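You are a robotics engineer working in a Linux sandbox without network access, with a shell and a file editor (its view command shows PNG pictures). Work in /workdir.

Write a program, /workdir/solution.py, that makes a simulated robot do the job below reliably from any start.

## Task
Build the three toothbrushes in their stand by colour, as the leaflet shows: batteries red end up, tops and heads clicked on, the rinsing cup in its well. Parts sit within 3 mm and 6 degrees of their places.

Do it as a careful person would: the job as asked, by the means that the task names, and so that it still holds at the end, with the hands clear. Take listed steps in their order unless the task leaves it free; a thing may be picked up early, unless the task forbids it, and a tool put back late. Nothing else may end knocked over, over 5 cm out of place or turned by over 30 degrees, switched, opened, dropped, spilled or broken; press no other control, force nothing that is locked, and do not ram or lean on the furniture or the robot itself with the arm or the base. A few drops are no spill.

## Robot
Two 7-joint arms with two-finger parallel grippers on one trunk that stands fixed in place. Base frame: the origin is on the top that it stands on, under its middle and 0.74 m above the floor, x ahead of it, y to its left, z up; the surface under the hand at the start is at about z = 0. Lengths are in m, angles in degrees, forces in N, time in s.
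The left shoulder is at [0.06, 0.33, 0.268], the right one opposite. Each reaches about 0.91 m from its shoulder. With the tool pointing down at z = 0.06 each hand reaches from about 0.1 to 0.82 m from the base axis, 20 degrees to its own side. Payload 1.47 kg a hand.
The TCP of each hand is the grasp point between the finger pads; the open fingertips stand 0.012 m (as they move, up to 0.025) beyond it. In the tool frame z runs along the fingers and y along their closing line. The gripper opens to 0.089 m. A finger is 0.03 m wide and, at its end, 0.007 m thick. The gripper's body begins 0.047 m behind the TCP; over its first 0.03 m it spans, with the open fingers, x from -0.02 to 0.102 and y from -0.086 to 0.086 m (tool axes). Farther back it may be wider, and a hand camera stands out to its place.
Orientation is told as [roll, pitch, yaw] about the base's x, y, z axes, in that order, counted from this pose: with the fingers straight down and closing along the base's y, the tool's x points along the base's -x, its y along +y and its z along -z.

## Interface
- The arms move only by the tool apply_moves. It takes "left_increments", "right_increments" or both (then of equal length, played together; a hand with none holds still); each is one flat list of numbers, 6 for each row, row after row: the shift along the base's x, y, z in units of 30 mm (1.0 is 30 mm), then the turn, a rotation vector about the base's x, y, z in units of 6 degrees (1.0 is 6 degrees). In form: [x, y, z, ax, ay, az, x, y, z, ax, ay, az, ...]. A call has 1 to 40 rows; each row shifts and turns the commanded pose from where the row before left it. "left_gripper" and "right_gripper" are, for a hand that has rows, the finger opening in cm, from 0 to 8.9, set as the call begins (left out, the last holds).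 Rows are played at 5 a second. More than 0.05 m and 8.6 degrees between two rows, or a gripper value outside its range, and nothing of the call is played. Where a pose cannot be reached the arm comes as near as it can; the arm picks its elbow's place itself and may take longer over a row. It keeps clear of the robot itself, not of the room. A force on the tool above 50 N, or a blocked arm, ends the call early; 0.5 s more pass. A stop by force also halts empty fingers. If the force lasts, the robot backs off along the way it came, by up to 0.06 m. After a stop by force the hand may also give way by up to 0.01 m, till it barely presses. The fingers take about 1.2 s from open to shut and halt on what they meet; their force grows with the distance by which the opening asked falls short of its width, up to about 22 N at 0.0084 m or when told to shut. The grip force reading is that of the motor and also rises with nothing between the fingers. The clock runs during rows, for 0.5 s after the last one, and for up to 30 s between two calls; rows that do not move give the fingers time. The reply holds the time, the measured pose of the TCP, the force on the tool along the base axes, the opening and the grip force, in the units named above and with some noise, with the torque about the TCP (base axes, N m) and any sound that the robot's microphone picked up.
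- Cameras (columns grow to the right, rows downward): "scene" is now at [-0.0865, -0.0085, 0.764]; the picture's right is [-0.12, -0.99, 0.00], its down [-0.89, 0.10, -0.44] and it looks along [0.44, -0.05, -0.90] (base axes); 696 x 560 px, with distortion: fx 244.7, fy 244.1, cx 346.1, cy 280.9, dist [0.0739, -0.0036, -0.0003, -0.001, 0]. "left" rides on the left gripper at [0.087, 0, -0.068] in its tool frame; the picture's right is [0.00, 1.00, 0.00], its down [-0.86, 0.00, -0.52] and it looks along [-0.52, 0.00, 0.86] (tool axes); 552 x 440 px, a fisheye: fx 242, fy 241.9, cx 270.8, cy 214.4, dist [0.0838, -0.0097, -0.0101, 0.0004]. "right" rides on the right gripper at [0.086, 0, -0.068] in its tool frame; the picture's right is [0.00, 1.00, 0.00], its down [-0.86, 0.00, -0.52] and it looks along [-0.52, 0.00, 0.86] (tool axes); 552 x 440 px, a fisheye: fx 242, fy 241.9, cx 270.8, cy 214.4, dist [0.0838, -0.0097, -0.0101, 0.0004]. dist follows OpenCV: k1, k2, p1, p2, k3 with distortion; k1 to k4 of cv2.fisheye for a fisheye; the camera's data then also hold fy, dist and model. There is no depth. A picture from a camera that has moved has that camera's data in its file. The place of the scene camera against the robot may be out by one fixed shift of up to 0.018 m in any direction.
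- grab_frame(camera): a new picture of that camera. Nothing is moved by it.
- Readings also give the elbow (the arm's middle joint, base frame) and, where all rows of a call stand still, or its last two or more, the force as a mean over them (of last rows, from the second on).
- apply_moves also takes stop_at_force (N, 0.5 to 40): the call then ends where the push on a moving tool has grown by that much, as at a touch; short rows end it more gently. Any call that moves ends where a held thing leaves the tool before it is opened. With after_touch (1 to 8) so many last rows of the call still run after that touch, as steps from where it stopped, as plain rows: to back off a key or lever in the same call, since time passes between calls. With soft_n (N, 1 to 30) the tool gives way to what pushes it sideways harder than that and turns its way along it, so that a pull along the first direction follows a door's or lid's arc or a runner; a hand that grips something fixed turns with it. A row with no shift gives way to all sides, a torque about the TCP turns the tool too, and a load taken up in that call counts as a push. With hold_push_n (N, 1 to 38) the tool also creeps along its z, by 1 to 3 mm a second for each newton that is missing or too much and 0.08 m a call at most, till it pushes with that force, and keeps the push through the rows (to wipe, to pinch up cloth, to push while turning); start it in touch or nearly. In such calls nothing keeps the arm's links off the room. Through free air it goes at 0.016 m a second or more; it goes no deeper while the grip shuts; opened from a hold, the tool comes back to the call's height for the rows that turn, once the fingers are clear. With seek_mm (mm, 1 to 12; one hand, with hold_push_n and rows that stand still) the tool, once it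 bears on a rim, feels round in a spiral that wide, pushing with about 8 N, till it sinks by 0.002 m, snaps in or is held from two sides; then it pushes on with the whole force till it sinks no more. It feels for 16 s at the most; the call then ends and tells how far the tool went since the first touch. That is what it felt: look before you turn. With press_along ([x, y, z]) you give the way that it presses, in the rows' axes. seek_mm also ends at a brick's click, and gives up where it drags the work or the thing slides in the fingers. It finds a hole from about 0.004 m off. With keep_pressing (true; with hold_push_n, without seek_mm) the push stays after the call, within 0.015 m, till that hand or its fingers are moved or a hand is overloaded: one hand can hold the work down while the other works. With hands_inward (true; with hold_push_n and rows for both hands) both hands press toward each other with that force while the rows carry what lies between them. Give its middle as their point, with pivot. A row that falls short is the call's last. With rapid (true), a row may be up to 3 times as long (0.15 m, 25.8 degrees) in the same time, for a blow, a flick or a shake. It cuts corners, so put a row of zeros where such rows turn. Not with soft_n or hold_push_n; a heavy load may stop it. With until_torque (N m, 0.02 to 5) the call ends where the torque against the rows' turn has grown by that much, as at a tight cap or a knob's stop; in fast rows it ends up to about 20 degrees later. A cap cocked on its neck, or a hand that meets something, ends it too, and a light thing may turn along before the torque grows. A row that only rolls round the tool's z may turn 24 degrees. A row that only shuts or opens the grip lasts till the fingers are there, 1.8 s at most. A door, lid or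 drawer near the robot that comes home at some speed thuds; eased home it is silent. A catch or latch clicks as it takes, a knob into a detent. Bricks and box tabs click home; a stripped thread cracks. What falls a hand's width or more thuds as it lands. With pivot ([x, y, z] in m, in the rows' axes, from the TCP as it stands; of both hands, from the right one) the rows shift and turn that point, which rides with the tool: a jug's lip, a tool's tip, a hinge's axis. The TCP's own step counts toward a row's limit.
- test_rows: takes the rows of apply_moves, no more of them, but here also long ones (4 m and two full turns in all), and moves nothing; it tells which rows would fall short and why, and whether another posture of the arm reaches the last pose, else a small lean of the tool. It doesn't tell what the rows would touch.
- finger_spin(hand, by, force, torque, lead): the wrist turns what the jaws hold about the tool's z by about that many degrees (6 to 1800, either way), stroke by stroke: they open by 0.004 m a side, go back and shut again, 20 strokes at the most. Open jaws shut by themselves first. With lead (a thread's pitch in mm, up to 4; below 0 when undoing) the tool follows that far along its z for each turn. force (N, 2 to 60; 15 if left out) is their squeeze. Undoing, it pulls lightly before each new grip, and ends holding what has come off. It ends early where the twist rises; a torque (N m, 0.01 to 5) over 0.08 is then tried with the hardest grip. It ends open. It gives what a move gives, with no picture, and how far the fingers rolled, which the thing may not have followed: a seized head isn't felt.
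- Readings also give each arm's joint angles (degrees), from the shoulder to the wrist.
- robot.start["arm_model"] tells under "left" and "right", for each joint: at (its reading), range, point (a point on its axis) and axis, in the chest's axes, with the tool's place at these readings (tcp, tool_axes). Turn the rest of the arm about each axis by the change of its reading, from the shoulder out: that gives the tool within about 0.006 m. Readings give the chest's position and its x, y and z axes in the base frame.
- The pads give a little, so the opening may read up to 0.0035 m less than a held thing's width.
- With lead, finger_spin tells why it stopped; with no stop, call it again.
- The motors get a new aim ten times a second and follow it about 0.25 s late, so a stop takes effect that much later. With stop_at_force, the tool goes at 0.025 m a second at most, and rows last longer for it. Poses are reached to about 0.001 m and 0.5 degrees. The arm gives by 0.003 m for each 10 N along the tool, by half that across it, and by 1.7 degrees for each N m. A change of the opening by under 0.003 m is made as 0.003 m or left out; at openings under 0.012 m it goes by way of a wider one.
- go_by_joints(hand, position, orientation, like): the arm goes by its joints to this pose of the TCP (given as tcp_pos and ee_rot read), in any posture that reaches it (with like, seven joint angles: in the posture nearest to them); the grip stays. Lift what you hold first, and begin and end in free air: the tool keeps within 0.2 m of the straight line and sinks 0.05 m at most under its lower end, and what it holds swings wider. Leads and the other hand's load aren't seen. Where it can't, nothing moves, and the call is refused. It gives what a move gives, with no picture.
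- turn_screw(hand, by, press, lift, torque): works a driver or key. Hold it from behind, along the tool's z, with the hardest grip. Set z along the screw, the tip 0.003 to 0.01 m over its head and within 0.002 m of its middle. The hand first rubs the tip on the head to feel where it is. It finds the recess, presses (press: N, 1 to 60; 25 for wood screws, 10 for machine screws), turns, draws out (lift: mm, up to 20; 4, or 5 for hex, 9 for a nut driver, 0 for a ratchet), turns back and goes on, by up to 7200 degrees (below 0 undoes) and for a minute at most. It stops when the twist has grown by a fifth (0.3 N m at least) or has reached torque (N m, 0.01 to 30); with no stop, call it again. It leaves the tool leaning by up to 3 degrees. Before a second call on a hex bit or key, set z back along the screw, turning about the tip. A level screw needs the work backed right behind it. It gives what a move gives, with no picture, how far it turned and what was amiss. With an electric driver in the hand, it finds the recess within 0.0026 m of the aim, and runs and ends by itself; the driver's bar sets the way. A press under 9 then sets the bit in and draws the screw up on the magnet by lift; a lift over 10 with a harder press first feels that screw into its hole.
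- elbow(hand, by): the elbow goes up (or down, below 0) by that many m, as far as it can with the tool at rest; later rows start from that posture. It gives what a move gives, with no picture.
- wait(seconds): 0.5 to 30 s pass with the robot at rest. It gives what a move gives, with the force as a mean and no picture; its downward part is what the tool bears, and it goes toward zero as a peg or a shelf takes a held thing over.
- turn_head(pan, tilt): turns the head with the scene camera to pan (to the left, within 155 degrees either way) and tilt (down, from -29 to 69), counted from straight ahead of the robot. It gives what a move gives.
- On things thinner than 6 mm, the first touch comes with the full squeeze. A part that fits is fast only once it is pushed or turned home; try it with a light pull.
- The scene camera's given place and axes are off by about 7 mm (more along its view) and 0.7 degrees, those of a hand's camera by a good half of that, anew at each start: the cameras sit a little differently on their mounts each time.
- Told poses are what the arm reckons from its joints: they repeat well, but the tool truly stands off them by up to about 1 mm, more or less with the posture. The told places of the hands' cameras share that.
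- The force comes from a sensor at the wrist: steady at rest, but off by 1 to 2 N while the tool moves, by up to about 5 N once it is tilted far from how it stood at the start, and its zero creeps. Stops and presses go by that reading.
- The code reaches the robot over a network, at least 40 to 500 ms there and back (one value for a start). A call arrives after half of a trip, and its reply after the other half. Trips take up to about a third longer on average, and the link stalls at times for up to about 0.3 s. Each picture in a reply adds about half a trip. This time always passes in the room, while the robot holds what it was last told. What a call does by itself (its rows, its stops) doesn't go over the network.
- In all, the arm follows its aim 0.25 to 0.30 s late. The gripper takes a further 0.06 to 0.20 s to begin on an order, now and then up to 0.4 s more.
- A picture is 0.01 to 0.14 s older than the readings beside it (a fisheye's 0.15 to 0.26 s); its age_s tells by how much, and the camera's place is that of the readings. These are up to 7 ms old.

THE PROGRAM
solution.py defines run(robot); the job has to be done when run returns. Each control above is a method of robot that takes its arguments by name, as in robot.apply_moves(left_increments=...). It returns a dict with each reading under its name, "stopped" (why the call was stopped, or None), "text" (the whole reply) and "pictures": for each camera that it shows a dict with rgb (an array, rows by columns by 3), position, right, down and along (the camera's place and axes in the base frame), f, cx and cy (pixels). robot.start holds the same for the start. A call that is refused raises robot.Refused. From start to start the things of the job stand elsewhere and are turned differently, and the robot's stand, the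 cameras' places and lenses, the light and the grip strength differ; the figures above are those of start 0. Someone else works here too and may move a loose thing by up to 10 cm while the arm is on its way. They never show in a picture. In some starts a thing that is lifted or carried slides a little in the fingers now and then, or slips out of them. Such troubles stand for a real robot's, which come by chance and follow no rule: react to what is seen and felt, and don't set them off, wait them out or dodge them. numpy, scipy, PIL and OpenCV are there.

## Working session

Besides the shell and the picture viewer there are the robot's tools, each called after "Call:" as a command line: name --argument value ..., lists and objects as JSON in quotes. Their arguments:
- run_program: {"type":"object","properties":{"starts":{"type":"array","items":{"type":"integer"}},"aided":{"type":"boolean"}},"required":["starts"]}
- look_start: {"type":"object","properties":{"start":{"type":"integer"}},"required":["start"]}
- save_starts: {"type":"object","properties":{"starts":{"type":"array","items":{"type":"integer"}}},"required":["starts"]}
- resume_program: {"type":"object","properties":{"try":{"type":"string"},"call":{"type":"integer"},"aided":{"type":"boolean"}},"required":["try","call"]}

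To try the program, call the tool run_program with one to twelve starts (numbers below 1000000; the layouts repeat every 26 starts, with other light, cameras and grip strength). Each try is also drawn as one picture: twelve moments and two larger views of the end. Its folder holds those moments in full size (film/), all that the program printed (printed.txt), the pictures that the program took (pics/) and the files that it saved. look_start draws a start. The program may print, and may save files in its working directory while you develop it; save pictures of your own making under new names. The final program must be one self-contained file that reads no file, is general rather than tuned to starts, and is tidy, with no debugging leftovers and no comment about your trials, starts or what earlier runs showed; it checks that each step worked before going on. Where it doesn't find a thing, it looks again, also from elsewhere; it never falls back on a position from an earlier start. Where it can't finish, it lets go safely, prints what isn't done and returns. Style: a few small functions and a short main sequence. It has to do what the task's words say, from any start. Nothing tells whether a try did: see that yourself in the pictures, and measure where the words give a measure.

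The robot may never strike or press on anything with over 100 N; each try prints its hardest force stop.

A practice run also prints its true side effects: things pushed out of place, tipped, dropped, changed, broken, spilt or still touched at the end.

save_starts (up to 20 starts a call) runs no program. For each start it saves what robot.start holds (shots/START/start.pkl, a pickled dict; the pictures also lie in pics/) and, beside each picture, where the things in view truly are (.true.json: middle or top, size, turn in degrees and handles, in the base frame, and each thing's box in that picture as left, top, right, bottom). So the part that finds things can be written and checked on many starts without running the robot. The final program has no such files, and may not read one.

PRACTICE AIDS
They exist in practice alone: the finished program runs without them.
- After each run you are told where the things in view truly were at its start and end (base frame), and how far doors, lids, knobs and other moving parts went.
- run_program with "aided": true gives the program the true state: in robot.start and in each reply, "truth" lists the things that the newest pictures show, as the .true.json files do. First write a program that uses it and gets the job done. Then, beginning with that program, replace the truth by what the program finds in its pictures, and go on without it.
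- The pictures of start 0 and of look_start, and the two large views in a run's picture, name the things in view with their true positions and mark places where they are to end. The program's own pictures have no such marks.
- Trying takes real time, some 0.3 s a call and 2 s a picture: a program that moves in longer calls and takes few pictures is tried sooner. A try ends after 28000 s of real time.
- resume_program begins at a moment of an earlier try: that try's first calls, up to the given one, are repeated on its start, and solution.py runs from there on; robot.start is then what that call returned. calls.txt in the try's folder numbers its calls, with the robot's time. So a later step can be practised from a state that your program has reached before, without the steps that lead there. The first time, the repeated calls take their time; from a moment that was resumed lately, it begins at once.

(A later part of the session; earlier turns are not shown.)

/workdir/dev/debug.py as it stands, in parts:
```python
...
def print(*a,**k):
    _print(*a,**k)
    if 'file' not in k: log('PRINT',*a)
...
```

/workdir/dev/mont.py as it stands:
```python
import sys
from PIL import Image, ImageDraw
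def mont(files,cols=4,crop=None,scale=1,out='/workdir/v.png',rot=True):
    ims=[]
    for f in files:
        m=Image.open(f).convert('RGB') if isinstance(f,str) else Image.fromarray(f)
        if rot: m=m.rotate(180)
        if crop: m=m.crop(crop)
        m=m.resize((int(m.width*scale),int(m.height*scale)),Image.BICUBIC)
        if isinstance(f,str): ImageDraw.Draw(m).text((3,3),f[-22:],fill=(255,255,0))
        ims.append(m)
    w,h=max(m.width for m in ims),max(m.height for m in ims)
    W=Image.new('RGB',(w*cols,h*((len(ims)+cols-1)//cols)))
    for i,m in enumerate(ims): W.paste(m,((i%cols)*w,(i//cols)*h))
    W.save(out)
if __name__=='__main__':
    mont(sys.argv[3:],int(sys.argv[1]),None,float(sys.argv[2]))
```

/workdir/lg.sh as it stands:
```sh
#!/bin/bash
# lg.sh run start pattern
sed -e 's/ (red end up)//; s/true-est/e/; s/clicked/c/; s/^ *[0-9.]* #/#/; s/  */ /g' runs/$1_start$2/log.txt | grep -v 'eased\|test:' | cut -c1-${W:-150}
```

Call:
run_program --starts '[26,27,28,29,32,35,42]' --aided true

```text
start 26: the program ran to its end; ended at 1031 s after 683 calls; force stops 0; side effects: none; picture: runs/026_start26/film.png
truly, at the start (base frame, m): toothbrush stand middle [0.217, 0.034, 0.015], turned -28.0 degrees; rinsing cup middle [0.231, -0.31, 0.041], turned 156.0 degrees; blue brush grip middle [0.46, 0.051, 0.037], turned 73.0 degrees; battery middle [0.287, -0.246, 0.025], turned -157.0 degrees; pink brush grip middle [0.343, 0.182, 0.037], turned 94.0 degrees; battery middle [0.354, -0.301, 0.025], turned 146.0 degrees; green brush grip middle [0.393, 0.086, 0.037], turned 117.0 degrees; battery middle [0.543, -0.172, 0.025], turned 138.0 degrees; blue motor top middle [0.285, 0.333, 0.014], turned -86.0 degrees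; blue brush head middle [0.4, -0.176, 0.054], turned -89.0 degrees; pink motor top middle [0.457, 0.188, 0.014], turned -146.0 degrees; pink brush head middle [0.4, -0.226, 0.054], turned -89.0 degrees; green motor top middle [0.382, 0.363, 0.014], turned 50.0 degrees; green brush head middle [0.399, -0.126, 0.054], turned -89.0 degrees; leaflet middle [0.653, 0.074, 0.133], turned -89.0 degrees; parts block middle [0.373, -0.177, 0.016], turned -89.0 degrees
truly, at the end (base frame, m): toothbrush stand middle [0.217, 0.034, 0.015], turned -28.0 degrees; rinsing cup middle [0.298, -0.004, 0.051], turned 156.0 degrees; blue brush grip middle [0.132, 0.083, 0.047], turned 30.0 degrees; pink brush grip middle [0.185, 0.055, 0.047], turned 51.0 degrees; green brush grip middle [0.238, 0.027, 0.047], turned 82.0 degrees; blue motor top middle [0.132, 0.083, 0.113], turned -26.0 degrees; blue brush head middle [0.132, 0.082, 0.171], turned -25.0 degrees; pink motor top middle [0.185, 0.055, 0.113], turned -28.0 degrees; pink brush head middle [0.185, 0.053, 0.171], turned -27.0 degrees; green motor top middle [0.238, 0.027, 0.113], turned -27.0 degrees; green brush head middle [0.238, 0.026, 0.171], turned -27.0 degrees
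the pink battery (red end up) is not seen in its place; looking again
the toothbrushes are built and the cup is in its well

start 27: the program ran to its end; ended at 1288 s after 700 calls; force stops 0; side effects: none; picture: runs/026_start27/film.png
truly, at the start (base frame, m): toothbrush stand middle [0.25, -0.072, 0.015], turned -79.0 degrees; rinsing cup middle [0.293, -0.472, 0.041], turned -76.0 degrees; blue brush grip middle [0.25, 0.159, 0.037], turned 37.0 degrees; battery middle [0.429, -0.153, 0.025], turned -38.0 degrees; pink brush grip middle [0.367, 0.065, 0.037], turned -101.0 degrees; battery middle [0.211, -0.363, 0.025], turned 109.0 degrees; green brush grip middle [0.363, 0.005, 0.037], turned -125.0 degrees; battery middle [0.139, -0.241, 0.025], turned 173.0 degrees; blue motor top middle [0.27, 0.272, 0.014], turned -163.0 degrees; blue brush head middle [0.444, -0.309, 0.054], turned -93.0 degrees; pink motor top middle [0.327, 0.119, 0.014], turned 6.0 degrees; pink brush head middle [0.442, -0.359, 0.054], turned -93.0 degrees; green motor top middle [0.429, 0.208, 0.014], turned 102.0 degrees; green brush head middle [0.447, -0.259, 0.054], turned -93.0 degrees; leaflet middle [0.601, -0.043, 0.133], turned -94.0 degrees; parts block middle [0.418, -0.308, 0.016], turned -93.0 degrees
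truly, at the end (base frame, m): toothbrush stand middle [0.251, -0.071, 0.015], turned -79.0 degrees; rinsing cup middle [0.272, -0.159, 0.051], turned 2.0 degrees; blue brush grip middle [0.236, 0.026, 0.047], turned 26.0 degrees; pink brush grip middle [0.247, -0.033, 0.047], turned -110.0 degrees; green brush grip middle [0.258, -0.092, 0.047], turned -130.0 degrees; blue motor top middle [0.236, 0.026, 0.113], turned -79.0 degrees; blue brush head middle [0.234, 0.026, 0.171], turned -79.0 degrees; pink motor top middle [0.247, -0.033, 0.113], turned -79.0 degrees; pink brush head middle [0.246, -0.033, 0.171], turned -80.0 degrees; green motor top middle [0.258, -0.092, 0.113], turned -80.0 degrees; green brush head middle [0.257, -0.092, 0.171], turned -79.0 degrees; parts block middle [0.417, -0.309, 0.016], turned -93.0 degrees
the green top slipped out of the fingers; looking again
the toothbrushes are built and the cup is in its well

start 28: the program ran to its end; ended at 1004 s after 620 calls; force stops 0; side effects: none; picture: runs/026_start28/film.png
truly, at the start (base frame, m): toothbrush stand middle [0.307, 0.04, 0.015], turned 91.0 degrees; rinsing cup middle [0.135, -0.432, 0.041], turned 21.0 degrees; blue brush grip middle [0.123, 0.075, 0.037], turned 117.0 degrees; battery middle [0.344, -0.205, 0.025], turned 149.0 degrees; pink brush grip middle [0.14, 0.178, 0.037], turned -168.0 degrees; battery middle [0.426, -0.143, 0.025], turned -54.0 degrees; green brush grip middle [0.181, 0.24, 0.037], turned -175.0 degrees; battery middle [0.54, -0.363, 0.025], turned 17.0 degrees; blue motor top middle [0.394, 0.363, 0.014], turned -65.0 degrees; blue brush head middle [0.448, -0.364, 0.054], turned -66.0 degrees; pink motor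 top middle [0.472, -0.041, 0.014], turned -127.0 degrees; pink brush head middle [0.468, -0.41, 0.054], turned -66.0 degrees; green motor top middle [0.429, 0.111, 0.014], turned 73.0 degrees; green brush head middle [0.428, -0.318, 0.054], turned -66.0 degrees; leaflet middle [0.641, -0.112, 0.133], turned -87.0 degrees; parts block middle [0.424, -0.375, 0.016], turned -66.0 degrees
truly, at the end (base frame, m): toothbrush stand middle [0.307, 0.04, 0.015], turned 91.0 degrees; rinsing cup middle [0.302, 0.13, 0.051], turned 124.0 degrees; blue brush grip middle [0.303, -0.057, 0.047], turned 133.0 degrees; pink brush grip middle [0.302, 0.002, 0.047], turned -167.0 degrees; green brush grip middle [0.303, 0.063, 0.047], turned 155.0 degrees; blue motor top middle [0.303, -0.057, 0.113], turned 91.0 degrees; blue brush head middle [0.305, -0.057, 0.171], turned 91.0 degrees; pink motor top middle [0.302, 0.002, 0.113], turned 91.0 degrees; pink brush head middle [0.304, 0.002, 0.171], turned 90.0 degrees; green motor top middle [0.303, 0.063, 0.113], turned 91.0 degrees; green brush head middle [0.304, 0.063, 0.171], turned 91.0 degrees; parts block middle [0.422, -0.374, 0.016], turned -66.0 degrees
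the toothbrushes are built and the cup is in its well

start 29: the program ran to its end; ended at 936 s after 616 calls; force stops 0; side effects: none; picture: runs/026_start29/film.png
truly, at the start (base frame, m): toothbrush stand middle [0.275, 0.072, 0.015], turned 89.0 degrees; rinsing cup middle [0.272, -0.187, 0.041], turned 68.0 degrees; blue brush grip middle [0.464, 0.11, 0.037], turned 106.0 degrees; battery middle [0.435, -0.249, 0.025], turned 51.0 degrees; pink brush grip middle [0.482, 0.17, 0.037], turned -71.0 degrees; battery middle [0.41, -0.187, 0.025], turned -55.0 degrees; green brush grip middle [0.196, 0.45, 0.037], turned 37.0 degrees; battery middle [0.17, -0.071, 0.025], turned 76.0 degrees; blue motor top middle [0.276, 0.357, 0.014], turned 158.0 degrees; blue brush head middle [0.486, -0.067, 0.054], turned -110.0 degrees; pink motor top middle [0.381, 0.206, 0.014], turned -45.0 degrees; pink brush head middle [0.469, -0.114, 0.054], turned -110.0 degrees; green motor top middle [0.469, 0.396, 0.014], turned -141.0 degrees; green brush head middle [0.503, -0.02, 0.054], turned -110.0 degrees; parts block middle [0.461, -0.059, 0.016], turned -110.0 degrees; leaflet middle [0.659, 0.102, 0.133], turned -89.0 degrees
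truly, at the end (base frame, m): toothbrush stand middle [0.275, 0.072, 0.015], turned 89.0 degrees; rinsing cup middle [0.272, 0.162, 0.051], turned 98.0 degrees; blue brush grip middle [0.269, -0.025, 0.047], turned 74.0 degrees; pink brush grip middle [0.27, 0.035, 0.047], turned -101.0 degrees; green brush grip middle [0.27, 0.094, 0.047], turned -68.0 degrees; blue motor top middle [0.269, -0.025, 0.113], turned 90.0 degrees; blue brush head middle [0.271, -0.025, 0.171], turned 90.0 degrees; pink motor top middle [0.27, 0.035, 0.113], turned 88.0 degrees; pink brush head middle [0.272, 0.035, 0.171], turned 89.0 degrees; green motor top middle [0.27, 0.094, 0.113], turned 89.0 degrees; green brush head middle [0.272, 0.094, 0.171], turned 89.0 degrees
the toothbrushes are built and the cup is in its well

start 32: the program ran to its end; ended at 1284 s after 737 calls; force stops 0; side effects: none; picture: runs/026_start32/film.png
truly, at the start (base frame, m): toothbrush stand middle [0.319, 0.076, 0.015], turned -82.0 degrees; rinsing cup middle [0.203, -0.249, 0.041], turned 172.0 degrees; blue brush grip middle [0.544, 0.434, 0.037], turned -126.0 degrees; battery middle [0.425, -0.366, 0.025], turned -171.0 degrees; pink brush grip middle [0.212, 0.09, 0.037], turned 14.0 degrees; battery middle [0.309, -0.105, 0.025], turned -158.0 degrees; green brush grip middle [0.426, 0.148, 0.037], turned -85.0 degrees; battery middle [0.16, 0.09, 0.025], turned 102.0 degrees; blue motor top middle [0.27, 0.468, 0.014], turned 32.0 degrees; blue brush head middle [0.44, -0.175, 0.054], turned -96.0 degrees; pink motor top middle [0.24, 0.292, 0.014], turned -169.0 degrees; pink brush head middle [0.436, -0.225, 0.054], turned -96.0 degrees; green motor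 top middle [0.297, 0.387, 0.014], turned -171.0 degrees; green brush head middle [0.445, -0.125, 0.054], turned -96.0 degrees; parts block middle [0.414, -0.172, 0.016], turned -96.0 degrees; leaflet middle [0.567, 0.149, 0.133], turned -93.0 degrees
truly, at the end (base frame, m): toothbrush stand middle [0.319, 0.076, 0.015], turned -82.0 degrees; rinsing cup middle [0.336, -0.013, 0.051], turned 95.0 degrees; blue brush grip middle [0.31, 0.174, 0.047], turned -163.0 degrees; pink brush grip middle [0.318, 0.114, 0.047], turned 49.0 degrees; green brush grip middle [0.327, 0.055, 0.047], turned -108.0 degrees; blue motor top middle [0.31, 0.174, 0.113], turned -82.0 degrees; blue brush head middle [0.308, 0.174, 0.171], turned -82.0 degrees; pink motor top middle [0.318, 0.114, 0.113], turned -84.0 degrees; pink brush head middle [0.317, 0.114, 0.171], turned -82.0 degrees; green motor top middle [0.327, 0.055, 0.113], turned -82.0 degrees; green brush head middle [0.325, 0.055, 0.171], turned -82.0 degrees
the blue top slipped out of the fingers; looking again
the toothbrushes are built and the cup is in its well

start 35: the program ran to its end; ended at 1051 s after 680 calls; force stops 0; side effects: none; picture: runs/026_start35/film.png
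truly, at the start (base frame, m): toothbrush stand middle [0.262, -0.031, 0.015], turned 75.0 degrees; rinsing cup middle [0.272, -0.414, 0.041], turned -2.0 degrees; blue brush grip middle [0.531, 0.315, 0.037], turned -97.0 degrees; battery middle [0.425, -0.067, 0.025], turned 137.0 degrees; pink brush grip middle [0.206, 0.33, 0.037], turned 64.0 degrees; battery middle [0.385, -0.063, 0.025], turned -168.0 degrees; green brush grip middle [0.402, 0.322, 0.037], turned -40.0 degrees; battery middle [0.42, -0.01, 0.025], turned -89.0 degrees; blue motor top middle [0.607, 0.305, 0.014], turned -27.0 degrees; blue brush head middle [0.482, -0.241, 0.054], turned -101.0 degrees; pink motor top middle [0.418, 0.173, 0.014], turned -138.0 degrees; pink brush head middle [0.472, -0.29, 0.054], turned -101.0 degrees; green motor top middle [0.437, 0.265, 0.014], turned 178.0 degrees; green brush head middle [0.491, -0.192, 0.054], turned -101.0 degrees; parts block middle [0.456, -0.236, 0.016], turned -101.0 degrees; leaflet middle [0.672, 0.028, 0.133], turned -92.0 degrees
truly, at the end (base frame, m): toothbrush stand middle [0.262, -0.031, 0.015], turned 75.0 degrees; rinsing cup middle [0.282, 0.057, 0.051], turned 89.0 degrees; blue brush grip middle [0.232, -0.124, 0.047], turned -155.0 degrees; pink brush grip middle [0.248, -0.066, 0.047], turned 109.0 degrees; green brush grip middle [0.264, -0.008, 0.047], turned -101.0 degrees; blue motor top middle [0.232, -0.124, 0.113], turned 76.0 degrees; blue brush head middle [0.234, -0.124, 0.171], turned 75.0 degrees; pink motor top middle [0.248, -0.066, 0.113], turned 75.0 degrees; pink brush head middle [0.249, -0.066, 0.171], turned 75.0 degrees; green motor top middle [0.264, -0.008, 0.113], turned 75.0 degrees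; green brush head middle [0.265, -0.008, 0.171], turned 75.0 degrees; parts block middle [0.455, -0.236, 0.016], turned -100.0 degrees
the left hand did not get where it was going; looking again
the toothbrushes are built and the cup is in its well

start 42: the program ran to its end; ended at 1144 s after 623 calls; force stops 0; side effects: none; picture: runs/026_start42/film.png
truly, at the start (base frame, m): toothbrush stand middle [0.231, 0.001, 0.015], turned 79.0 degrees; rinsing cup middle [0.356, -0.326, 0.041], turned 28.0 degrees; blue brush grip middle [0.303, 0.208, 0.037], turned -24.0 degrees; battery middle [0.432, 0.054, 0.025], turned 115.0 degrees; pink brush grip middle [0.156, 0.404, 0.037], turned -43.0 degrees; battery middle [0.393, 0.115, 0.025], turned 28.0 degrees; green brush grip middle [0.346, 0.082, 0.037], turned -56.0 degrees; battery middle [0.301, -0.242, 0.025], turned 83.0 degrees; blue motor top middle [0.371, 0.364, 0.014], turned 84.0 degrees; blue brush head middle [0.504, -0.228, 0.054], turned -94.0 degrees; pink motor top middle [0.52, 0.135, 0.014], turned -96.0 degrees; pink brush head middle [0.501, -0.277, 0.054], turned -94.0 degrees; green motor top middle [0.487, 0.297, 0.014], turned -89.0 degrees; green brush head middle [0.508, -0.178, 0.054], turned -94.0 degrees; parts block middle [0.478, -0.226, 0.016], turned -94.0 degrees; leaflet middle [0.665, -0.018, 0.133], turned -88.0 degrees
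truly, at the end (base frame, m): toothbrush stand middle [0.231, 0.001, 0.015], turned 79.0 degrees; rinsing cup middle [0.243, 0.09, 0.051], turned 92.0 degrees; blue brush grip middle [0.208, -0.094, 0.047], turned -78.0 degrees; pink brush grip middle [0.219, -0.034, 0.047], turned -23.0 degrees; green brush grip middle [0.23, 0.024, 0.047], turned -51.0 degrees; blue motor top middle [0.208, -0.094, 0.113], turned 78.0 degrees; blue brush head middle [0.21, -0.094, 0.171], turned 79.0 degrees; pink motor top middle [0.219, -0.034, 0.113], turned 79.0 degrees; pink brush head middle [0.221, -0.035, 0.171], turned 80.0 degrees; green motor top middle [0.23, 0.024, 0.113], turned 80.0 degrees; green brush head middle [0.232, 0.024, 0.171], turned 80.0 degrees
the toothbrushes are built and the cup is in its well
```

```bash
cd /workdir && for s in 26 27 28 29 32 35 42; do echo "== $s"; ./lg.sh 026 $s | grep 'txt\|PRINT\|REFUSED\|unlike\|posture\|fallen\|slow\|sought' | grep -v 'stopped in row [0-9]* (.* hand): touch\|heard: click$\|heard: snap' | cut -c1-200 | head -20; done
```

```text
== 26
#218 PRINT the pink battery is not seen in its place; looking again
#249 fallen pink battery 0.73 taken False (287.4 -244.8 -0.3) (0.0 0.0) e (-0.4 -1.2 0.3) tilt 0
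#286 fallen green battery 0.75 taken False (287.4 -244.5 -0.1) (0.0 0.0) e (-0.4 -1.5 0.1) tilt 0
#683 PRINT the toothbrushes are built and the cup is in its well
== 27
#98 txt: the left tool went since the first touch: [-0.0011, 0.001, -0.0004]
#98 sought foot (233.1 24.7 9.3) Fz 4.6 o 29.2
#214 txt: the right tool went since the first touch: [-0.0021, -0.002, -0.0286] | stopped in row 8 (right hand): it sank and bears again, or is held f
#214 sought foot (244.6 -36.3 54.7) Fz 1.0 o 14.0
#442 txt: stopped in row 4 (left hand): the held thing left the tool; the commanded pose is now the measured one
#442 PRINT the green top slipped out of the fingers; looking again
#472 fallen green top 0.94 taken False (438.6 200.5 -1.1) (0.0 0.0) e (0.4 0.5 1.1) tilt 0 dyaw 115
#700 PRINT the toothbrushes are built and the cup is in its well
== 28
#620 PRINT the toothbrushes are built and the cup is in its well
== 29
#390 posture left [0.1589, 0.351, 0.548] [ -15. 10. 7. 146. -111. 20. -42.]
#616 PRINT the toothbrushes are built and the cup is in its well
== 32
#287 unlike [ -1. -36. -1. 157. -0. 59. -56.] [-21. -38. -0. 158. -1. 60. -12.]
#287 txt: heard: thud | stopped (left hand): the held thing left the tool; the commanded pose is now the measured one
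#287 PRINT the blue top slipped out of the fingers; looking again
#317 fallen blue top 0.94 taken False (300.1 454.1 -1.0) (0.0 0.0) e (0.9 -0.1 1.0) tilt 0 dyaw 10
#737 PRINT the toothbrushes are built and the cup is in its well
== 35
#151 txt: the left tool went since the first touch: [0.0017, -0.0008, 0.0004]
#151 sought foot (263.2 -6.8 11.0) Fz 8.1 o 28.8
#156 PRINT the left hand did not get where it was going; looking again
#187 fallen green grip 0.60 taken True (262.7 -9.0 6.7) (0.0 0.0) e (0.3 0.0 3.3) tilt 0
#680 PRINT the toothbrushes are built and the cup is in its well
== 42
#623 PRINT the toothbrushes are built and the cup is in its well
```

```bash
cd /workdir && grep -h 'seated' runs/02[456]*/log.txt | sed 's/ (red end up)//' | awk '{print $5, $6, $7}' | sort -k1,1 -k2,2n | awk '{a[$1]=a[$1]" "$2"/"$3} END{for(k in a) print k":"a[k]}' | fold -w 200
```

```text
battery: 0.00/0.00 0.00/0.00 0.00/0.00 0.00/0.00 0.00/0.00 0.08/0.00 0.24/0.88 0.24/0.90 0.32/0.90 0.34/0.95 0.35/0.31 0.40/0.25 0.40/0.33 0.42/0.87 0.44/0.87 0.46/0.38 0.50/0.39 0.50/0.87 0.52/0.89 0
.54/0.38 0.54/0.48 0.56/0.58 0.56/0.67 0.56/0.86 0.56/0.88 0.56/0.89 0.58/0.45 0.58/0.47 0.58/0.88 0.60/0.88 0.60/0.97 0.61/0.94 0.62/0.89 0.62/0.90 0.64/0.88 0.64/0.93 0.65/0.89 0.65/0.90 0.66/0.95 0
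.67/0.88 0.68/1.00 0.69/0.87 0.72/0.83 0.72/1.00 0.75/1.00 0.76/0.89 0.84/0.85 0.86/0.93 0.88/0.38 0.88/0.91 0.92/0.80 0.92/0.82 0.92/1.00 0.93/0.54 0.96/0.81 0.96/0.88 0.96/0.89 0.96/0.90 0.96/0.92 0
.96/0.92 0.96/0.92 0.96/0.92 0.96/0.94 1.00/0.72 1.00/0.82 1.00/0.88 1.00/0.93 1.00/0.94 1.00/0.96 1.00/0.97 1.00/0.98
cup: 0.47/0.84 0.49/0.75 0.50/0.95 0.52/0.88 0.59/0.86 0.59/0.95 0.60/0.97 0.61/0.83 0.61/0.96 0.61/0.99 0.61/1.00 0.62/0.97 0.62/0.97 0.62/1.00 0.63/1.00 0.64/0.94 0.64/1.00 0.65/0.95 0.65/0.97 0.65/
0.99 0.66/0.83 0.66/0.96 0.66/1.00 0.68/0.56 0.68/0.96 0.69/0.91 0.69/0.94 0.72/0.94 0.72/0.96 0.72/0.96 0.72/1.00 0.73/0.97 0.77/0.97 0.77/0.99 0.79/0.99 0.79/1.00 0.82/0.97 0.86/0.94
top: 0.00/0.00 0.00/0.00 0.00/0.00 0.00/0.00 0.00/0.17 0.88/0.97 0.89/0.97 0.89/0.99 0.89/1.00 0.91/0.89 0.91/0.99 0.91/0.99 0.91/0.99 0.91/0.99 0.91/1.00 0.91/1.00 0.91/1.00 0.92/1.00 0.92/1.00 0.92/
1.00 0.93/0.92 0.93/0.94 0.93/0.95 0.93/0.97 0.93/0.98 0.93/0.99 0.93/0.99 0.93/0.99 0.93/0.99 0.93/0.99 0.93/0.99 0.93/0.99 0.93/0.99 0.93/1.00 0.93/1.00 0.93/1.00 0.93/1.00 0.93/1.00 0.93/1.00 0.93/
1.00 0.93/1.00 0.93/1.00 0.93/1.00 0.93/1.00 0.95/0.97 0.95/0.99 0.95/0.99 0.95/0.99 0.95/0.99 0.95/0.99 0.95/0.99 0.95/0.99 0.95/1.00 0.95/1.00 0.95/1.00 0.95/1.00 0.95/1.00 0.95/1.00 0.95/1.00 0.95/
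1.00 0.95/1.00 0.96/0.99 0.96/0.99 0.97/1.00
head: 0.46/0.62 0.48/0.38 0.48/0.39 0.48/0.64 0.51/0.26 0.53/0.25 0.54/0.32 0.54/0.36 0.55/0.25 0.55/0.29 0.56/0.24 0.56/0.25 0.56/0.33 0.57/0.21 0.57/0.29 0.58/0.18 0.59/0.32 0.59/0.33 0.60/0.13 0.61
/0.27 0.61/0.41 0.62/0.33 0.62/0.36 0.63/0.16 0.63/0.17 0.63/0.22 0.63/0.25 0.63/0.26 0.63/0.34 0.64/0.19 0.64/0.20 0.64/0.25 0.64/0.27 0.65/0.13 0.65/0.18 0.65/0.20 0.65/0.21 0.65/0.23 0.66/0.16 0.66
/0.18 0.66/0.20 0.66/0.21 0.66/0.22 0.66/0.22 0.66/0.24 0.66/0.24 0.66/0.26 0.67/0.17 0.67/0.18 0.67/0.18 0.67/0.21 0.67/0.22 0.67/0.23 0.67/0.23 0.67/0.23 0.68/0.18 0.68/0.21 0.68/0.24 0.69/0.17 0.69
/0.19 0.69/0.24 0.70/0.24 0.71/0.22 0.71/0.23 0.73/0.27 0.84/1.00 0.87/1.00 0.88/1.00 0.88/1.00 0.89/1.00 0.90/1.00 0.90/1.00 0.91/1.00 0.91/1.00 0.91/1.00 0.91/1.00 0.92/1.00 0.92/1.00 0.92/1.00 0.92
/1.00 0.92/1.00 0.92/1.00 0.92/1.00 0.92/1.00 0.93/1.00 0.93/1.00 0.93/1.00 0.93/1.00 0.93/1.00 0.93/1.00 0.93/1.00 0.94/1.00 0.95/1.00 0.95/1.00 0.95/1.00 0.95/1.00 0.95/1.00 0.95/1.00 0.95/1.00 0.96
/1.00 0.96/1.00 0.96/1.00 0.96/1.00 0.96/1.00 0.96/1.00 0.97/1.00 0.97/1.00 0.97/1.00 0.97/1.00 0.99/1.00 1.00/1.00 1.00/1.00 1.00/1.00 1.00/1.00
grip: 0.52/1.00 0.60/1.00 0.62/1.00 0.68/1.00 0.70/1.00 0.70/1.00 0.71/0.97 0.72/0.95 0.72/1.00 0.72/1.00 0.74/0.99 0.75/1.00 0.75/1.00 0.75/1.00 0.76/0.89 0.76/0.95 0.76/0.99 0.76/1.00 0.76/1.00 0.76
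/1.00 0.77/0.98 0.77/0.99 0.77/1.00 0.77/1.00 0.77/1.00 0.78/0.95 0.78/1.00 0.78/1.00 0.78/1.00 0.78/1.00 0.78/1.00 0.79/1.00 0.79/1.00 0.80/1.00 0.80/1.00 0.80/1.00 0.81/1.00 0.81/1.00 0.82/0.94 0.82
/1.00 0.82/1.00 0.82/1.00 0.83/0.91 0.83/1.00 0.83/1.00 0.83/1.00 0.83/1.00 0.84/1.00 0.85/1.00 0.85/1.00 0.85/1.00 0.85/1.00 0.85/1.00 0.86/1.00 0.87/0.92 0.88/1.00 0.88/1.00 0.89/1.00 0.90/1.00 0.93
/1.00
```

```bash
cd /workdir && ./lg.sh 026 35 | awk -F'[# ]' '$2>=130 && $2<=215' | cut -c1-200; sed -n '149,158p' runs/026_start35/calls.txt | cut -c1-250; echo; ./lg.sh 026 27 | awk -F'[# ]' '($2>=84 && $2<=104) || ($2>=196 && $2<=222)' | cut -c1-200; cat dev/t15.py dev/off.py
```

```text
#133 PLAN green grip left cost 0.0 from (40.1 32.3 6.5) tw 121 p -0 to (26.3 -0.8 7.5) tw 119 p -0
#138 relocated green grip 0.72 (401.0 322.5 0.0) e (1.0 -0.5 0.0) tilt 0
#147 held 0.78 o 28.8 slid (-0.6 1.7 0.5) e (0.0 -2.7 -0.5) tilt 0
#147 stand 0.77 (-0.4 0.2) 0.0
#150 lowered foot (263.4 -7.7 28.5) Fz 0.4 o 28.8
#151 txt: the left tool went since the first touch: [0.0017, -0.0008, 0.0004]
#151 sought foot (263.2 -6.8 11.0) Fz 8.1 o 28.8
#156 PRINT the left hand did not get where it was going; looking again
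#187 fallen green grip 0.60 taken True (262.7 -9.0 6.7) (0.0 0.0) e (0.3 0.0 3.3) tilt 0
#196 stand 0.79 (0.5 -0.0) 0.0
#196 seated green grip 0.88 1.00 (263.1 -8.3 9.9) e (-0.1 -0.7 0.1) tilt 0
#197 PLAN blue battery right cost 0.0 from (41.9 -1.0 6.0) tw -18 p -0 to (23.2 -12.4 10.6) tw -25 p -0
#203 relocated blue battery 0.78 (419.1 -10.2 0.0) e (0.9 0.2 0.0) tilt 0
#211 held 0.71 o 13.9 slid (-1.1 -0.6 -1.2) e (1.7 1.5 1.2) tilt 1
#211 stand 1.00 (-0.1 -1.0) -0.0
149 217.8 s apply_moves
150 219.3 s apply_moves
151 238.1 s apply_moves
152 239.3 s apply_moves
153 240.5 s apply_moves
154 241.7 s apply_moves
155 243.8 s apply_moves
156 245.2 s apply_moves
157 246.7 s apply_moves
158 247.5 s apply_moves

#85 relocated blue grip 0.69 (248.9 158.7 0.0) e (1.1 0.3 0.0) tilt 0
#94 held 0.81 o 29.7 slid (-1.2 -0.3 -0.3) e (2.7 0.3 0.7) tilt 0
#94 stand 0.91 (-1.7 0.0) -0.1
#97 lowered foot (233.8 24.4 26.5) Fz -0.2 o 29.7
#98 txt: the left tool went since the first touch: [-0.0011, 0.001, -0.0004]
#98 sought foot (233.1 24.7 9.3) Fz 4.6 o 29.2
#104 stand 0.92 (0.1 0.8) -0.2
#104 seated blue grip 0.85 1.00 (233.9 25.4 10.5) e (1.1 0.6 -0.5) tilt 0
#201 relocated pink battery 0.78 (138.2 -242.5 0.0) e (0.8 1.5 0.0) tilt 0
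#209 held 0.81 o 14.0 slid (-1.3 -0.7 -0.6) e (2.8 2.4 0.5) tilt 1
#209 stand 0.91 (-0.1 0.1) 0.3
#213 lowered foot (247.2 -33.4 83.3) Fz 0.1 o 14.0
#214 txt: the right tool went since the first touch: [-0.0021, -0.002, -0.0286] | stopped in row 8 (right hand): it sank and bears again, or is held f
#214 sought foot (244.6 -36.3 54.7) Fz 1.0 o 14.0
#218 stand 0.88 (0.1 0.0) 0.1
#218 seated pink battery 0.75 1.00 (246.5 -34.2 45.8) e (0.5 0.2 0.2) tilt 0
#222 PLAN green battery right cost 1.1 from (21.3 -36.5 5.9) tw 1 p -20 to (26.0 -9.0 10.5) tw -5 p -20
from off import *
R=Run(sys.argv[1]); V=[R.view(int(a)) for a in sys.argv[2:]]
mont([u8(v) for v in V]+[classes(v) for v in V],len(V))
import sys,pickle,glob,time,json
sys.path[:0]=['/workdir','/workdir/dev']
import numpy as np,cv2
from mont import mont
np.set_printoptions(suppress=True,linewidth=220,precision=2)
import os
exec(''.join(open(f).read() for f in sorted(glob.glob('/workdir/src/*.py'))))
SETS={int(f.split('start')[1].split('/')[0]):f for f in glob.glob('/workdir/runs/01[01]_*/views.pkl')}
def dataset(s):
    o=pickle.load(open(SETS[s],'rb')); M={'left':np.eye(4),'right':np.eye(4)}
    V=[]
    for x in o:
        v=View(x['pic'],M[x['side']]); v.side=x['side']; v.tag=x['tag']; V.append(v)
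    T={}
    for x in o:
        for t in x['truth']: T[(t['name'],tuple(t['centre']))]=t
    return V,list(T.values())
def u8(v): return np.clip(v.rgb*255,0,255).astype(np.uint8)
def classes(v):
    im=np.zeros(v.rgb.shape,np.uint8)+90
    for c,col in dict(white=(255,255,255),dark=(0,0,0),wood=(150,80,20),blue=(0,0,255),green=(0,200,0),pink=(255,100,200),red=(255,0,0),yellow=(255,255,0)).items(): im[v.mask(c)>0]=col
    return im
def overlay(v,items,scale=3,pad=30):
    im=cv2.resize(u8(v),None,fx=scale,fy=scale,interpolation=cv2.INTER_CUBIC); U=[]
    for pieces,T in items:
        for P,N in outline(pieces,inv(v.frame)@T):
            if not len(P): continue
            uv=(v.project(P)+.5)*scale-.5; U.append(uv)
            for u in uv: cv2.circle(im,(int(round(u[0])),int(round(u[1]))),1,(255,255,255),-1)
    U=np.concatenate(U); a=np.maximum(U.min(0)-pad,0).astype(int); b=(U.max(0)+pad).astype(int)
    return im[a[1]:b[1],a[0]:b[0]]
def true_stand(T):
    st=[t for t in T if 'stand' in t['name']][0]
    return pose(np.array([*st['centre'][:2],0])+pose(yaw=st['yaw'])[:3,:3]@[-.0368,.0044,0],st['yaw']+90)
from PIL import Image
class Run:
    def __init__(s,name):
        s.dir=glob.glob(f'/workdir/runs/{name}*')[0]; d=pickle.load(open(s.dir+'/record.pkl','rb')); s.rec=d['record']; s.mounts=d['mounts']; s.stand=d['stand']
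    def view(s,n):
        grabs=[int(l.split()[0]) for l in open(s.dir+'/calls.txt') if 'grab_frame' in l]
        f=glob.glob(f'{s.dir}/pics/{s.pics()[grabs.index(n)]:03d}_*.json')[0]; p=json.load(open(f)); side=f.split('_')[-1][:-5]
        p['rgb']=np.array(Image.open(f[:-5]+'.png').convert('RGB'))
        v=View(p,s.mounts[side].copy()); v.side=side; return v
    def pics(s): return sorted(int(os.path.basename(f).split('_')[0]) for f in glob.glob(s.dir+'/pics/*.json') if not os.path.basename(f).startswith('000'))
KINDS={k.name:k for k in (GRIP,BATTERY,TOP,HEAD,CUP)}
def part_of(r): return Part(KINDS[r['kind']],r['colour'],r['T'])
NAME={'grip':'brush grip','top':'motor top','head':'brush head','cup':'cup','battery':'battery'}
def true_err(part,T,truth):
    c=put(T,np.array([0,0,part.kind.length/2]))
    L=[t for t in truth if NAME[part.kind.name] in t['name'] and (part.kind in(BATTERY,CUP) or part.colour in t['name'])]
    t=min(L,key=lambda t:norm(c-t['centre'])); e=np.array(t['centre'])-c
    if part.kind is HEAD: e=e+T[:3,0]*.0025
    return e,wrapped(t['yaw']+90-yaw_of(T)),t['tilt']
```

```bash
cd /workdir && ls runs/026_start35 runs/026_start35/pics | head -30; cat > solution.py <<'E'
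def run(robot):
    print(robot.start['text'])
    r=robot.wait(seconds=1); print(r['text'])
E
```

```text
runs/026_start35:
calls.txt
film
film.png
log.txt
pics
printed.txt
record.pkl
solution.py

runs/026_start35/pics:
000_left.json
000_left.png
000_right.json
000_right.png
000_scene.json
000_scene.png
011_left.json
011_left.png
014_left.json
014_left.png
018_left.json
018_left.png
021_left.json
021_left.png
026_right.json
026_right.png
030_right.json
030_right.png
034_right.json
```

Call:
resume_program --try "026_start35" --call 156

```text
start 35: the program ran to its end; ended at 247 s after 1 calls; force stops 0; side effects: none; picture: runs/027_start35/film.png
truly, at the start (base frame, m): toothbrush stand middle [0.262, -0.031, 0.015], turned 75.0 degrees; rinsing cup middle [0.272, -0.414, 0.041], turned -2.0 degrees; blue brush grip middle [0.531, 0.315, 0.037], turned -97.0 degrees; battery middle [0.425, -0.067, 0.025], turned 137.0 degrees; pink brush grip middle [0.206, 0.33, 0.037], turned 64.0 degrees; battery middle [0.385, -0.063, 0.025], turned -168.0 degrees; green brush grip middle [0.402, 0.322, 0.037], turned -40.0 degrees; battery middle [0.42, -0.01, 0.025], turned -89.0 degrees; blue motor top middle [0.607, 0.305, 0.014], turned -27.0 degrees; blue brush head middle [0.482, -0.241, 0.054], turned -101.0 degrees; pink motor top middle [0.418, 0.173, 0.014], turned -138.0 degrees; pink brush head middle [0.472, -0.29, 0.054], turned -101.0 degrees; green motor top middle [0.437, 0.265, 0.014], turned 178.0 degrees; green brush head middle [0.491, -0.192, 0.054], turned -101.0 degrees; parts block middle [0.456, -0.236, 0.016], turned -101.0 degrees; leaflet middle [0.672, 0.028, 0.133], turned -92.0 degrees
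truly, at the end (base frame, m): toothbrush stand middle [0.262, -0.031, 0.015], turned 75.0 degrees; rinsing cup middle [0.272, -0.414, 0.041], turned -2.0 degrees; blue brush grip middle [0.232, -0.125, 0.047], turned -157.0 degrees; battery middle [0.425, -0.067, 0.025], turned 137.0 degrees; pink brush grip middle [0.248, -0.067, 0.047], turned 109.0 degrees; battery middle [0.385, -0.063, 0.025], turned -168.0 degrees; green brush grip middle [0.263, -0.009, 0.047], turned -102.0 degrees; battery middle [0.42, -0.01, 0.025], turned -89.0 degrees; blue motor top middle [0.607, 0.305, 0.014], turned -27.0 degrees; blue brush head middle [0.482, -0.241, 0.054], turned -101.0 degrees; pink motor top middle [0.418, 0.173, 0.014], turned -138.0 degrees; pink brush head middle [0.472, -0.29, 0.054], turned -101.0 degrees; green motor top middle [0.437, 0.265, 0.014], turned 178.0 degrees; green brush head middle [0.491, -0.192, 0.054], turned -101.0 degrees; parts block middle [0.456, -0.236, 0.016], turned -101.0 degrees; leaflet middle [0.672, 0.028, 0.133], turned -92.0 degrees
t: 245.2
left_tcp_pos: [0.2661, -0.0147, 0.1482]
left_ee_rot: [-1.1, -0.3, -118.4]
left_wrist_force: [-0.1, 0.1, -0.5]
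left_torque: [-0.04, -0.02, 0.0]
left_opening: 0.044
left_gripper_force: 0.1
left_joint angles: [53.7, -6.1, 5.0, 137.6, 1.8, 49.4, 119.1]
left_elbow: [0.0692, 0.311, 0.5649]
right_tcp_pos: [0.3, -0.5003, 0.3201]
right_ee_rot: [-0.1, -0.2, -149.9]
right_wrist_force: [0.1, -0.2, -0.1]
right_torque: [0.03, 0.03, 0.0]
right_opening: 0.0887
right_gripper_force: 0.0
right_joint angles: [-35.1, -36.2, -0.1, 133.8, -0.2, 82.5, -65.2]
right_elbow: [-0.0469, -0.2552, 0.5349]
left joints allow a turn about the tool's z of: [290.0, -50.0]
chest position: [0.0001, -0.0001, 0.2681]
chest axes: [[1.0, 0.0, 0.0], [0.0, 1.0, 0.0], [0.0, 0.0, 1.0]]
head pan, tilt: [-7.0, 61.2]
t: 246.8
left_tcp_pos: [0.2663, -0.0152, 0.1492]
left_ee_rot: [-1.2, -0.3, -118.4]
left_wrist_force: [-0.1, -0.1, -0.2]
left_mean force: [-0.11, -0.06, -0.27]
left_torque: [-0.01, -0.02, 0.0]
left_opening: 0.044
left_gripper_force: 0.2
left_joint angles: [53.7, -6.1, 5.0, 137.4, 1.8, 49.6, 119.1]
left_elbow: [0.0692, 0.311, 0.5649]
right_tcp_pos: [0.3, -0.5003, 0.3202]
right_ee_rot: [-0.1, -0.2, -149.9]
right_wrist_force: [0.1, -0.2, -0.2]
right_mean force: [0.09, -0.22, -0.14]
right_torque: [0.03, 0.02, 0.0]
right_opening: 0.0887
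right_gripper_force: 0.0
right_joint angles: [-35.1, -36.3, -0.1, 133.8, -0.2, 82.5, -65.2]
right_elbow: [-0.0469, -0.2552, 0.5349]
chest position: [0.0001, -0.0001, 0.2681]
chest axes: [[1.0, 0.0, 0.0], [0.0, 1.0, 0.0], [0.0, 0.0, 1.0]]
head pan, tilt: [-7.0, 61.2]
```

```bash
cd /workdir && cat > solution.py <<'E'
import numpy as np
def show(r): print({k:r[k] for k in ('t','left_tcp_pos','left_ee_rot','left_wrist_force','left_torque','left_opening')}, r.get('stopped'))
def run(robot):
    show(robot.start)
    r=robot.apply_moves(left_increments=[0.]*48,hold_push_n=6,press_along=[0,0,-1],seek_mm=5); show(r); print(r['text'])
    show(robot.apply_moves(left_increments=[0.]*12))
    show(robot.apply_moves(left_increments=[0,0,.08,0,0,0]+[0.]*12))
    show(robot.apply_moves(left_increments=[0,0,.04,0,0,0]+[0.]*12))
    show(robot.apply_moves(left_increments=[0.]*24,left_gripper=4.4))
    show(robot.apply_moves(left_increments=[0,0,.58,0,0,0]*4))
E
```

```text
(no output)
```

Call:
resume_program --try "026_start35" --call 150

```text
start 35: the program ran to its end; ended at 245 s after 6 calls; force stops 0; side effects: none; picture: runs/028_start35/film.png
truly, at the start (base frame, m): toothbrush stand middle [0.262, -0.031, 0.015], turned 75.0 degrees; rinsing cup middle [0.272, -0.414, 0.041], turned -2.0 degrees; blue brush grip middle [0.531, 0.315, 0.037], turned -97.0 degrees; battery middle [0.425, -0.067, 0.025], turned 137.0 degrees; pink brush grip middle [0.206, 0.33, 0.037], turned 64.0 degrees; battery middle [0.385, -0.063, 0.025], turned -168.0 degrees; green brush grip middle [0.402, 0.322, 0.037], turned -40.0 degrees; battery middle [0.42, -0.01, 0.025], turned -89.0 degrees; blue motor top middle [0.607, 0.305, 0.014], turned -27.0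 degrees; blue brush head middle [0.482, -0.241, 0.054], turned -101.0 degrees; pink motor top middle [0.418, 0.173, 0.014], turned -138.0 degrees; pink brush head middle [0.472, -0.29, 0.054], turned -101.0 degrees; green motor top middle [0.437, 0.265, 0.014], turned 178.0 degrees; green brush head middle [0.491, -0.192, 0.054], turned -101.0 degrees; parts block middle [0.456, -0.236, 0.016], turned -101.0 degrees; leaflet middle [0.672, 0.028, 0.133], turned -92.0 degrees
truly, at the end (base frame, m): toothbrush stand middle [0.262, -0.031, 0.015], turned 75.0 degrees; rinsing cup middle [0.272, -0.414, 0.041], turned -2.0 degrees; blue brush grip middle [0.232, -0.125, 0.047], turned -157.0 degrees; battery middle [0.425, -0.067, 0.025], turned 137.0 degrees; pink brush grip middle [0.248, -0.067, 0.047], turned 109.0 degrees; battery middle [0.385, -0.063, 0.025], turned -168.0 degrees; green brush grip middle [0.263, -0.009, 0.047], turned -102.0 degrees; battery middle [0.42, -0.01, 0.025], turned -89.0 degrees; blue motor top middle [0.607, 0.305, 0.014], turned -27.0 degrees; blue brush head middle [0.482, -0.241, 0.054], turned -101.0 degrees; pink motor top middle [0.418, 0.173, 0.014], turned -138.0 degrees; pink brush head middle [0.472, -0.29, 0.054], turned -101.0 degrees; green motor top middle [0.437, 0.265, 0.014], turned 178.0 degrees; green brush head middle [0.491, -0.192, 0.054], turned -101.0 degrees; parts block middle [0.456, -0.236, 0.016], turned -101.0 degrees; leaflet middle [0.672, 0.028, 0.133], turned -92.0 degrees
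{'t': 219.3, 'left_tcp_pos': [0.2638, -0.0097, 0.093], 'left_ee_rot': [-0.1, -0.1, -120.6], 'left_wrist_force': [0.5, 0.3, 0.4], 'left_torque': [0.06, 0.01, 0.0], 'left_opening': 0.0288} stopped in row 5 (left hand): the force on the tool changed by as much as was asked; the commanded pose now lies on the row's line, as far along as the tool got
{'t': 238.1, 'left_tcp_pos': [0.2656, -0.0103, 0.0755], 'left_ee_rot': [-1.9, 0.3, -117.9], 'left_wrist_force': [-2.0, 10.2, 8.1], 'left_torque': [0.4, 0.0, 0.04], 'left_opening': 0.0288} None
t: 238.1
left_tcp_pos: [0.2656, -0.0103, 0.0755]
left_ee_rot: [-1.9, 0.3, -117.9]
left_wrist_force: [-2.0, 10.2, 8.1]
left_mean force: [-0.67, 0.87, 4.95]
left_torque: [0.4, 0.0, 0.04]
left_opening: 0.0288
left_gripper_force: 28.1
left_joint angles: [54.4, 2.8, 4.2, 141.6, 0.8, 37.4, 120.1]
left_elbow: [0.0959, 0.273, 0.5581]
right_tcp_pos: [0.3, -0.5003, 0.3202]
right_ee_rot: [0.0, -0.2, -149.9]
right_wrist_force: [0.1, -0.2, -0.1]
right_mean force: [-0.02, -0.14, -0.12]
right_torque: [0.04, 0.03, 0.0]
right_opening: 0.0887
right_gripper_force: 0.2
right_joint angles: [-35.1, -36.2, -0.1, 133.8, -0.2, 82.5, -65.2]
right_elbow: [-0.0469, -0.2552, 0.5349]
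left joints allow a turn about the tool's z of: [290.0, -50.0]
the left tool went since the first touch: [0.0017, -0.0008, 0.0004]
chest position: [0.0001, -0.0001, 0.2681]
chest axes: [[1.0, 0.0, 0.0001], [0.0, 1.0, 0.0], [-0.0001, 0.0, 1.0]]
head pan, tilt: [-7.0, 61.2]
{'t': 239.1, 'left_tcp_pos': [0.2654, -0.0105, 0.0755], 'left_ee_rot': [-2.0, 0.3, -117.9], 'left_wrist_force': [-2.2, 10.1, 8.1], 'left_torque': [0.39, 0.03, 0.03], 'left_opening': 0.0288} None
{'t': 240.3, 'left_tcp_pos': [0.2652, -0.0106, 0.0756], 'left_ee_rot': [-2.0, 0.4, -117.9], 'left_wrist_force': [-2.3, 9.3, 4.0], 'left_torque': [0.4, 0.06, -0.03], 'left_opening': 0.0288} None
{'t': 241.4, 'left_tcp_pos': [0.2652, -0.0106, 0.0756], 'left_ee_rot': [-2.0, 0.4, -117.9], 'left_wrist_force': [-1.9, 8.7, 1.9], 'left_torque': [0.38, 0.05, -0.01], 'left_opening': 0.0288} None
{'t': 243.7, 'left_tcp_pos': [0.2652, -0.0105, 0.0756], 'left_ee_rot': [-2.0, 0.5, -117.9], 'left_wrist_force': [0.0, 0.0, -0.3], 'left_torque': [-0.01, 0.0, 0.0], 'left_opening': 0.044} None
{'t': 245.2, 'left_tcp_pos': [0.2659, -0.0148, 0.1476], 'left_ee_rot': [-1.2, -0.3, -117.9], 'left_wrist_force': [0.0, -0.1, -0.3], 'left_torque': [0.0, -0.01, -0.01], 'left_opening': 0.044} None
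```

```bash
cd /workdir && cat > solution.py <<'E'
import numpy as np
def show(r): print({k:r[k] for k in ('t','left_tcp_pos','left_ee_rot','left_wrist_force','left_torque','left_opening')}, r.get('stopped'))
def run(robot):
    show(robot.start)
    r=robot.apply_moves(left_increments=[0.]*48,hold_push_n=6,press_along=[0,0,-1]); show(r); 
    show(robot.apply_moves(left_increments=[0.]*12))
    r=robot.apply_moves(left_increments=[0.]*48,hold_push_n=6,press_along=[0,0,-1],soft_n=2); show(r); 
    show(robot.apply_moves(left_increments=[0,0,.08,0,0,0]+[0.]*12))
    show(robot.apply_moves(left_increments=[0,0,.04,0,0,0]+[0.]*12))
    show(robot.apply_moves(left_increments=[0.]*24,left_gripper=4.4))
    show(robot.apply_moves(left_increments=[0,0,.58,0,0,0]*4))
E
```

```text
(no output)
```

Call:
resume_program --try "026_start35" --call 150

```text
start 35: the program ran to its end; ended at 230 s after 7 calls; force stops 0; side effects: none; picture: runs/029_start35/film.png
truly, at the start (base frame, m): toothbrush stand middle [0.262, -0.031, 0.015], turned 75.0 degrees; rinsing cup middle [0.272, -0.414, 0.041], turned -2.0 degrees; blue brush grip middle [0.531, 0.315, 0.037], turned -97.0 degrees; battery middle [0.425, -0.067, 0.025], turned 137.0 degrees; pink brush grip middle [0.206, 0.33, 0.037], turned 64.0 degrees; battery middle [0.385, -0.063, 0.025], turned -168.0 degrees; green brush grip middle [0.402, 0.322, 0.037], turned -40.0 degrees; battery middle [0.42, -0.01, 0.025], turned -89.0 degrees; blue motor top middle [0.607, 0.305, 0.014], turned -27.0 degrees; blue brush head middle [0.482, -0.241, 0.054], turned -101.0 degrees; pink motor top middle [0.418, 0.173, 0.014], turned -138.0 degrees; pink brush head middle [0.472, -0.29, 0.054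], turned -101.0 degrees; green motor top middle [0.437, 0.265, 0.014], turned 178.0 degrees; green brush head middle [0.491, -0.192, 0.054], turned -101.0 degrees; parts block middle [0.456, -0.236, 0.016], turned -101.0 degrees; leaflet middle [0.672, 0.028, 0.133], turned -92.0 degrees
truly, at the end (base frame, m): toothbrush stand middle [0.262, -0.031, 0.015], turned 75.0 degrees; rinsing cup middle [0.272, -0.414, 0.041], turned -2.0 degrees; blue brush grip middle [0.232, -0.125, 0.047], turned -157.0 degrees; battery middle [0.425, -0.067, 0.025], turned 137.0 degrees; pink brush grip middle [0.248, -0.067, 0.047], turned 109.0 degrees; battery middle [0.385, -0.063, 0.025], turned -168.0 degrees; green brush grip middle [0.263, -0.009, 0.047], turned -105.0 degrees; battery middle [0.42, -0.01, 0.025], turned -89.0 degrees; blue motor top middle [0.607, 0.305, 0.014], turned -27.0 degrees; blue brush head middle [0.482, -0.241, 0.054], turned -101.0 degrees; pink motor top middle [0.418, 0.173, 0.014], turned -138.0 degrees; pink brush head middle [0.472, -0.29, 0.054], turned -101.0 degrees; green motor top middle [0.437, 0.265, 0.014], turned 178.0 degrees; green brush head middle [0.491, -0.192, 0.054], turned -101.0 degrees; parts block middle [0.456, -0.236, 0.016], turned -101.0 degrees; leaflet middle [0.672, 0.028, 0.133], turned -92.0 degrees
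{'t': 219.3, 'left_tcp_pos': [0.2638, -0.0097, 0.093], 'left_ee_rot': [-0.1, -0.1, -120.6], 'left_wrist_force': [0.5, 0.3, 0.4], 'left_torque': [0.06, 0.01, 0.0], 'left_opening': 0.0288} stopped in row 5 (left hand): the force on the tool changed by as much as was asked; the commanded pose now lies on the row's line, as far along as the tool got
{'t': 221.5, 'left_tcp_pos': [0.2637, -0.0093, 0.0766], 'left_ee_rot': [-0.2, 0.0, -120.6], 'left_wrist_force': [0.3, 0.1, -0.3], 'left_torque': [0.02, 0.01, 0.0], 'left_opening': 0.0288} None
{'t': 222.5, 'left_tcp_pos': [0.2638, -0.0093, 0.0768], 'left_ee_rot': [-0.2, -0.1, -120.6], 'left_wrist_force': [-0.1, 0.2, -0.1], 'left_torque': [0.0, -0.02, 0.0], 'left_opening': 0.0288} None
{'t': 224.7, 'left_tcp_pos': [0.2638, -0.0091, 0.0753], 'left_ee_rot': [0.0, -0.1, -120.6], 'left_wrist_force': [0.0, 0.9, 5.3], 'left_torque': [0.08, 0.01, 0.01], 'left_opening': 0.0288} None
{'t': 225.9, 'left_tcp_pos': [0.2634, -0.009, 0.0753], 'left_ee_rot': [0.0, 0.0, -120.6], 'left_wrist_force': [2.4, 0.4, 2.5], 'left_torque': [0.03, -0.08, 0.02], 'left_opening': 0.0288} None
{'t': 227.0, 'left_tcp_pos': [0.2633, -0.0086, 0.0753], 'left_ee_rot': [-0.1, 0.0, -120.6], 'left_wrist_force': [0.8, -0.3, 0.4], 'left_torque': [0.01, -0.05, 0.01], 'left_opening': 0.0288} None
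{'t': 228.8, 'left_tcp_pos': [0.2633, -0.0086, 0.0753], 'left_ee_rot': [-0.1, 0.0, -120.6], 'left_wrist_force': [0.1, -0.3, -0.1], 'left_torque': [0.03, 0.01, 0.0], 'left_opening': 0.044} None
{'t': 230.3, 'left_tcp_pos': [0.2628, -0.0083, 0.1454], 'left_ee_rot': [-0.1, 0.3, -120.6], 'left_wrist_force': [0.0, 0.1, -0.6], 'left_torque': [-0.04, 0.0, 0.0], 'left_opening': 0.044} None
```

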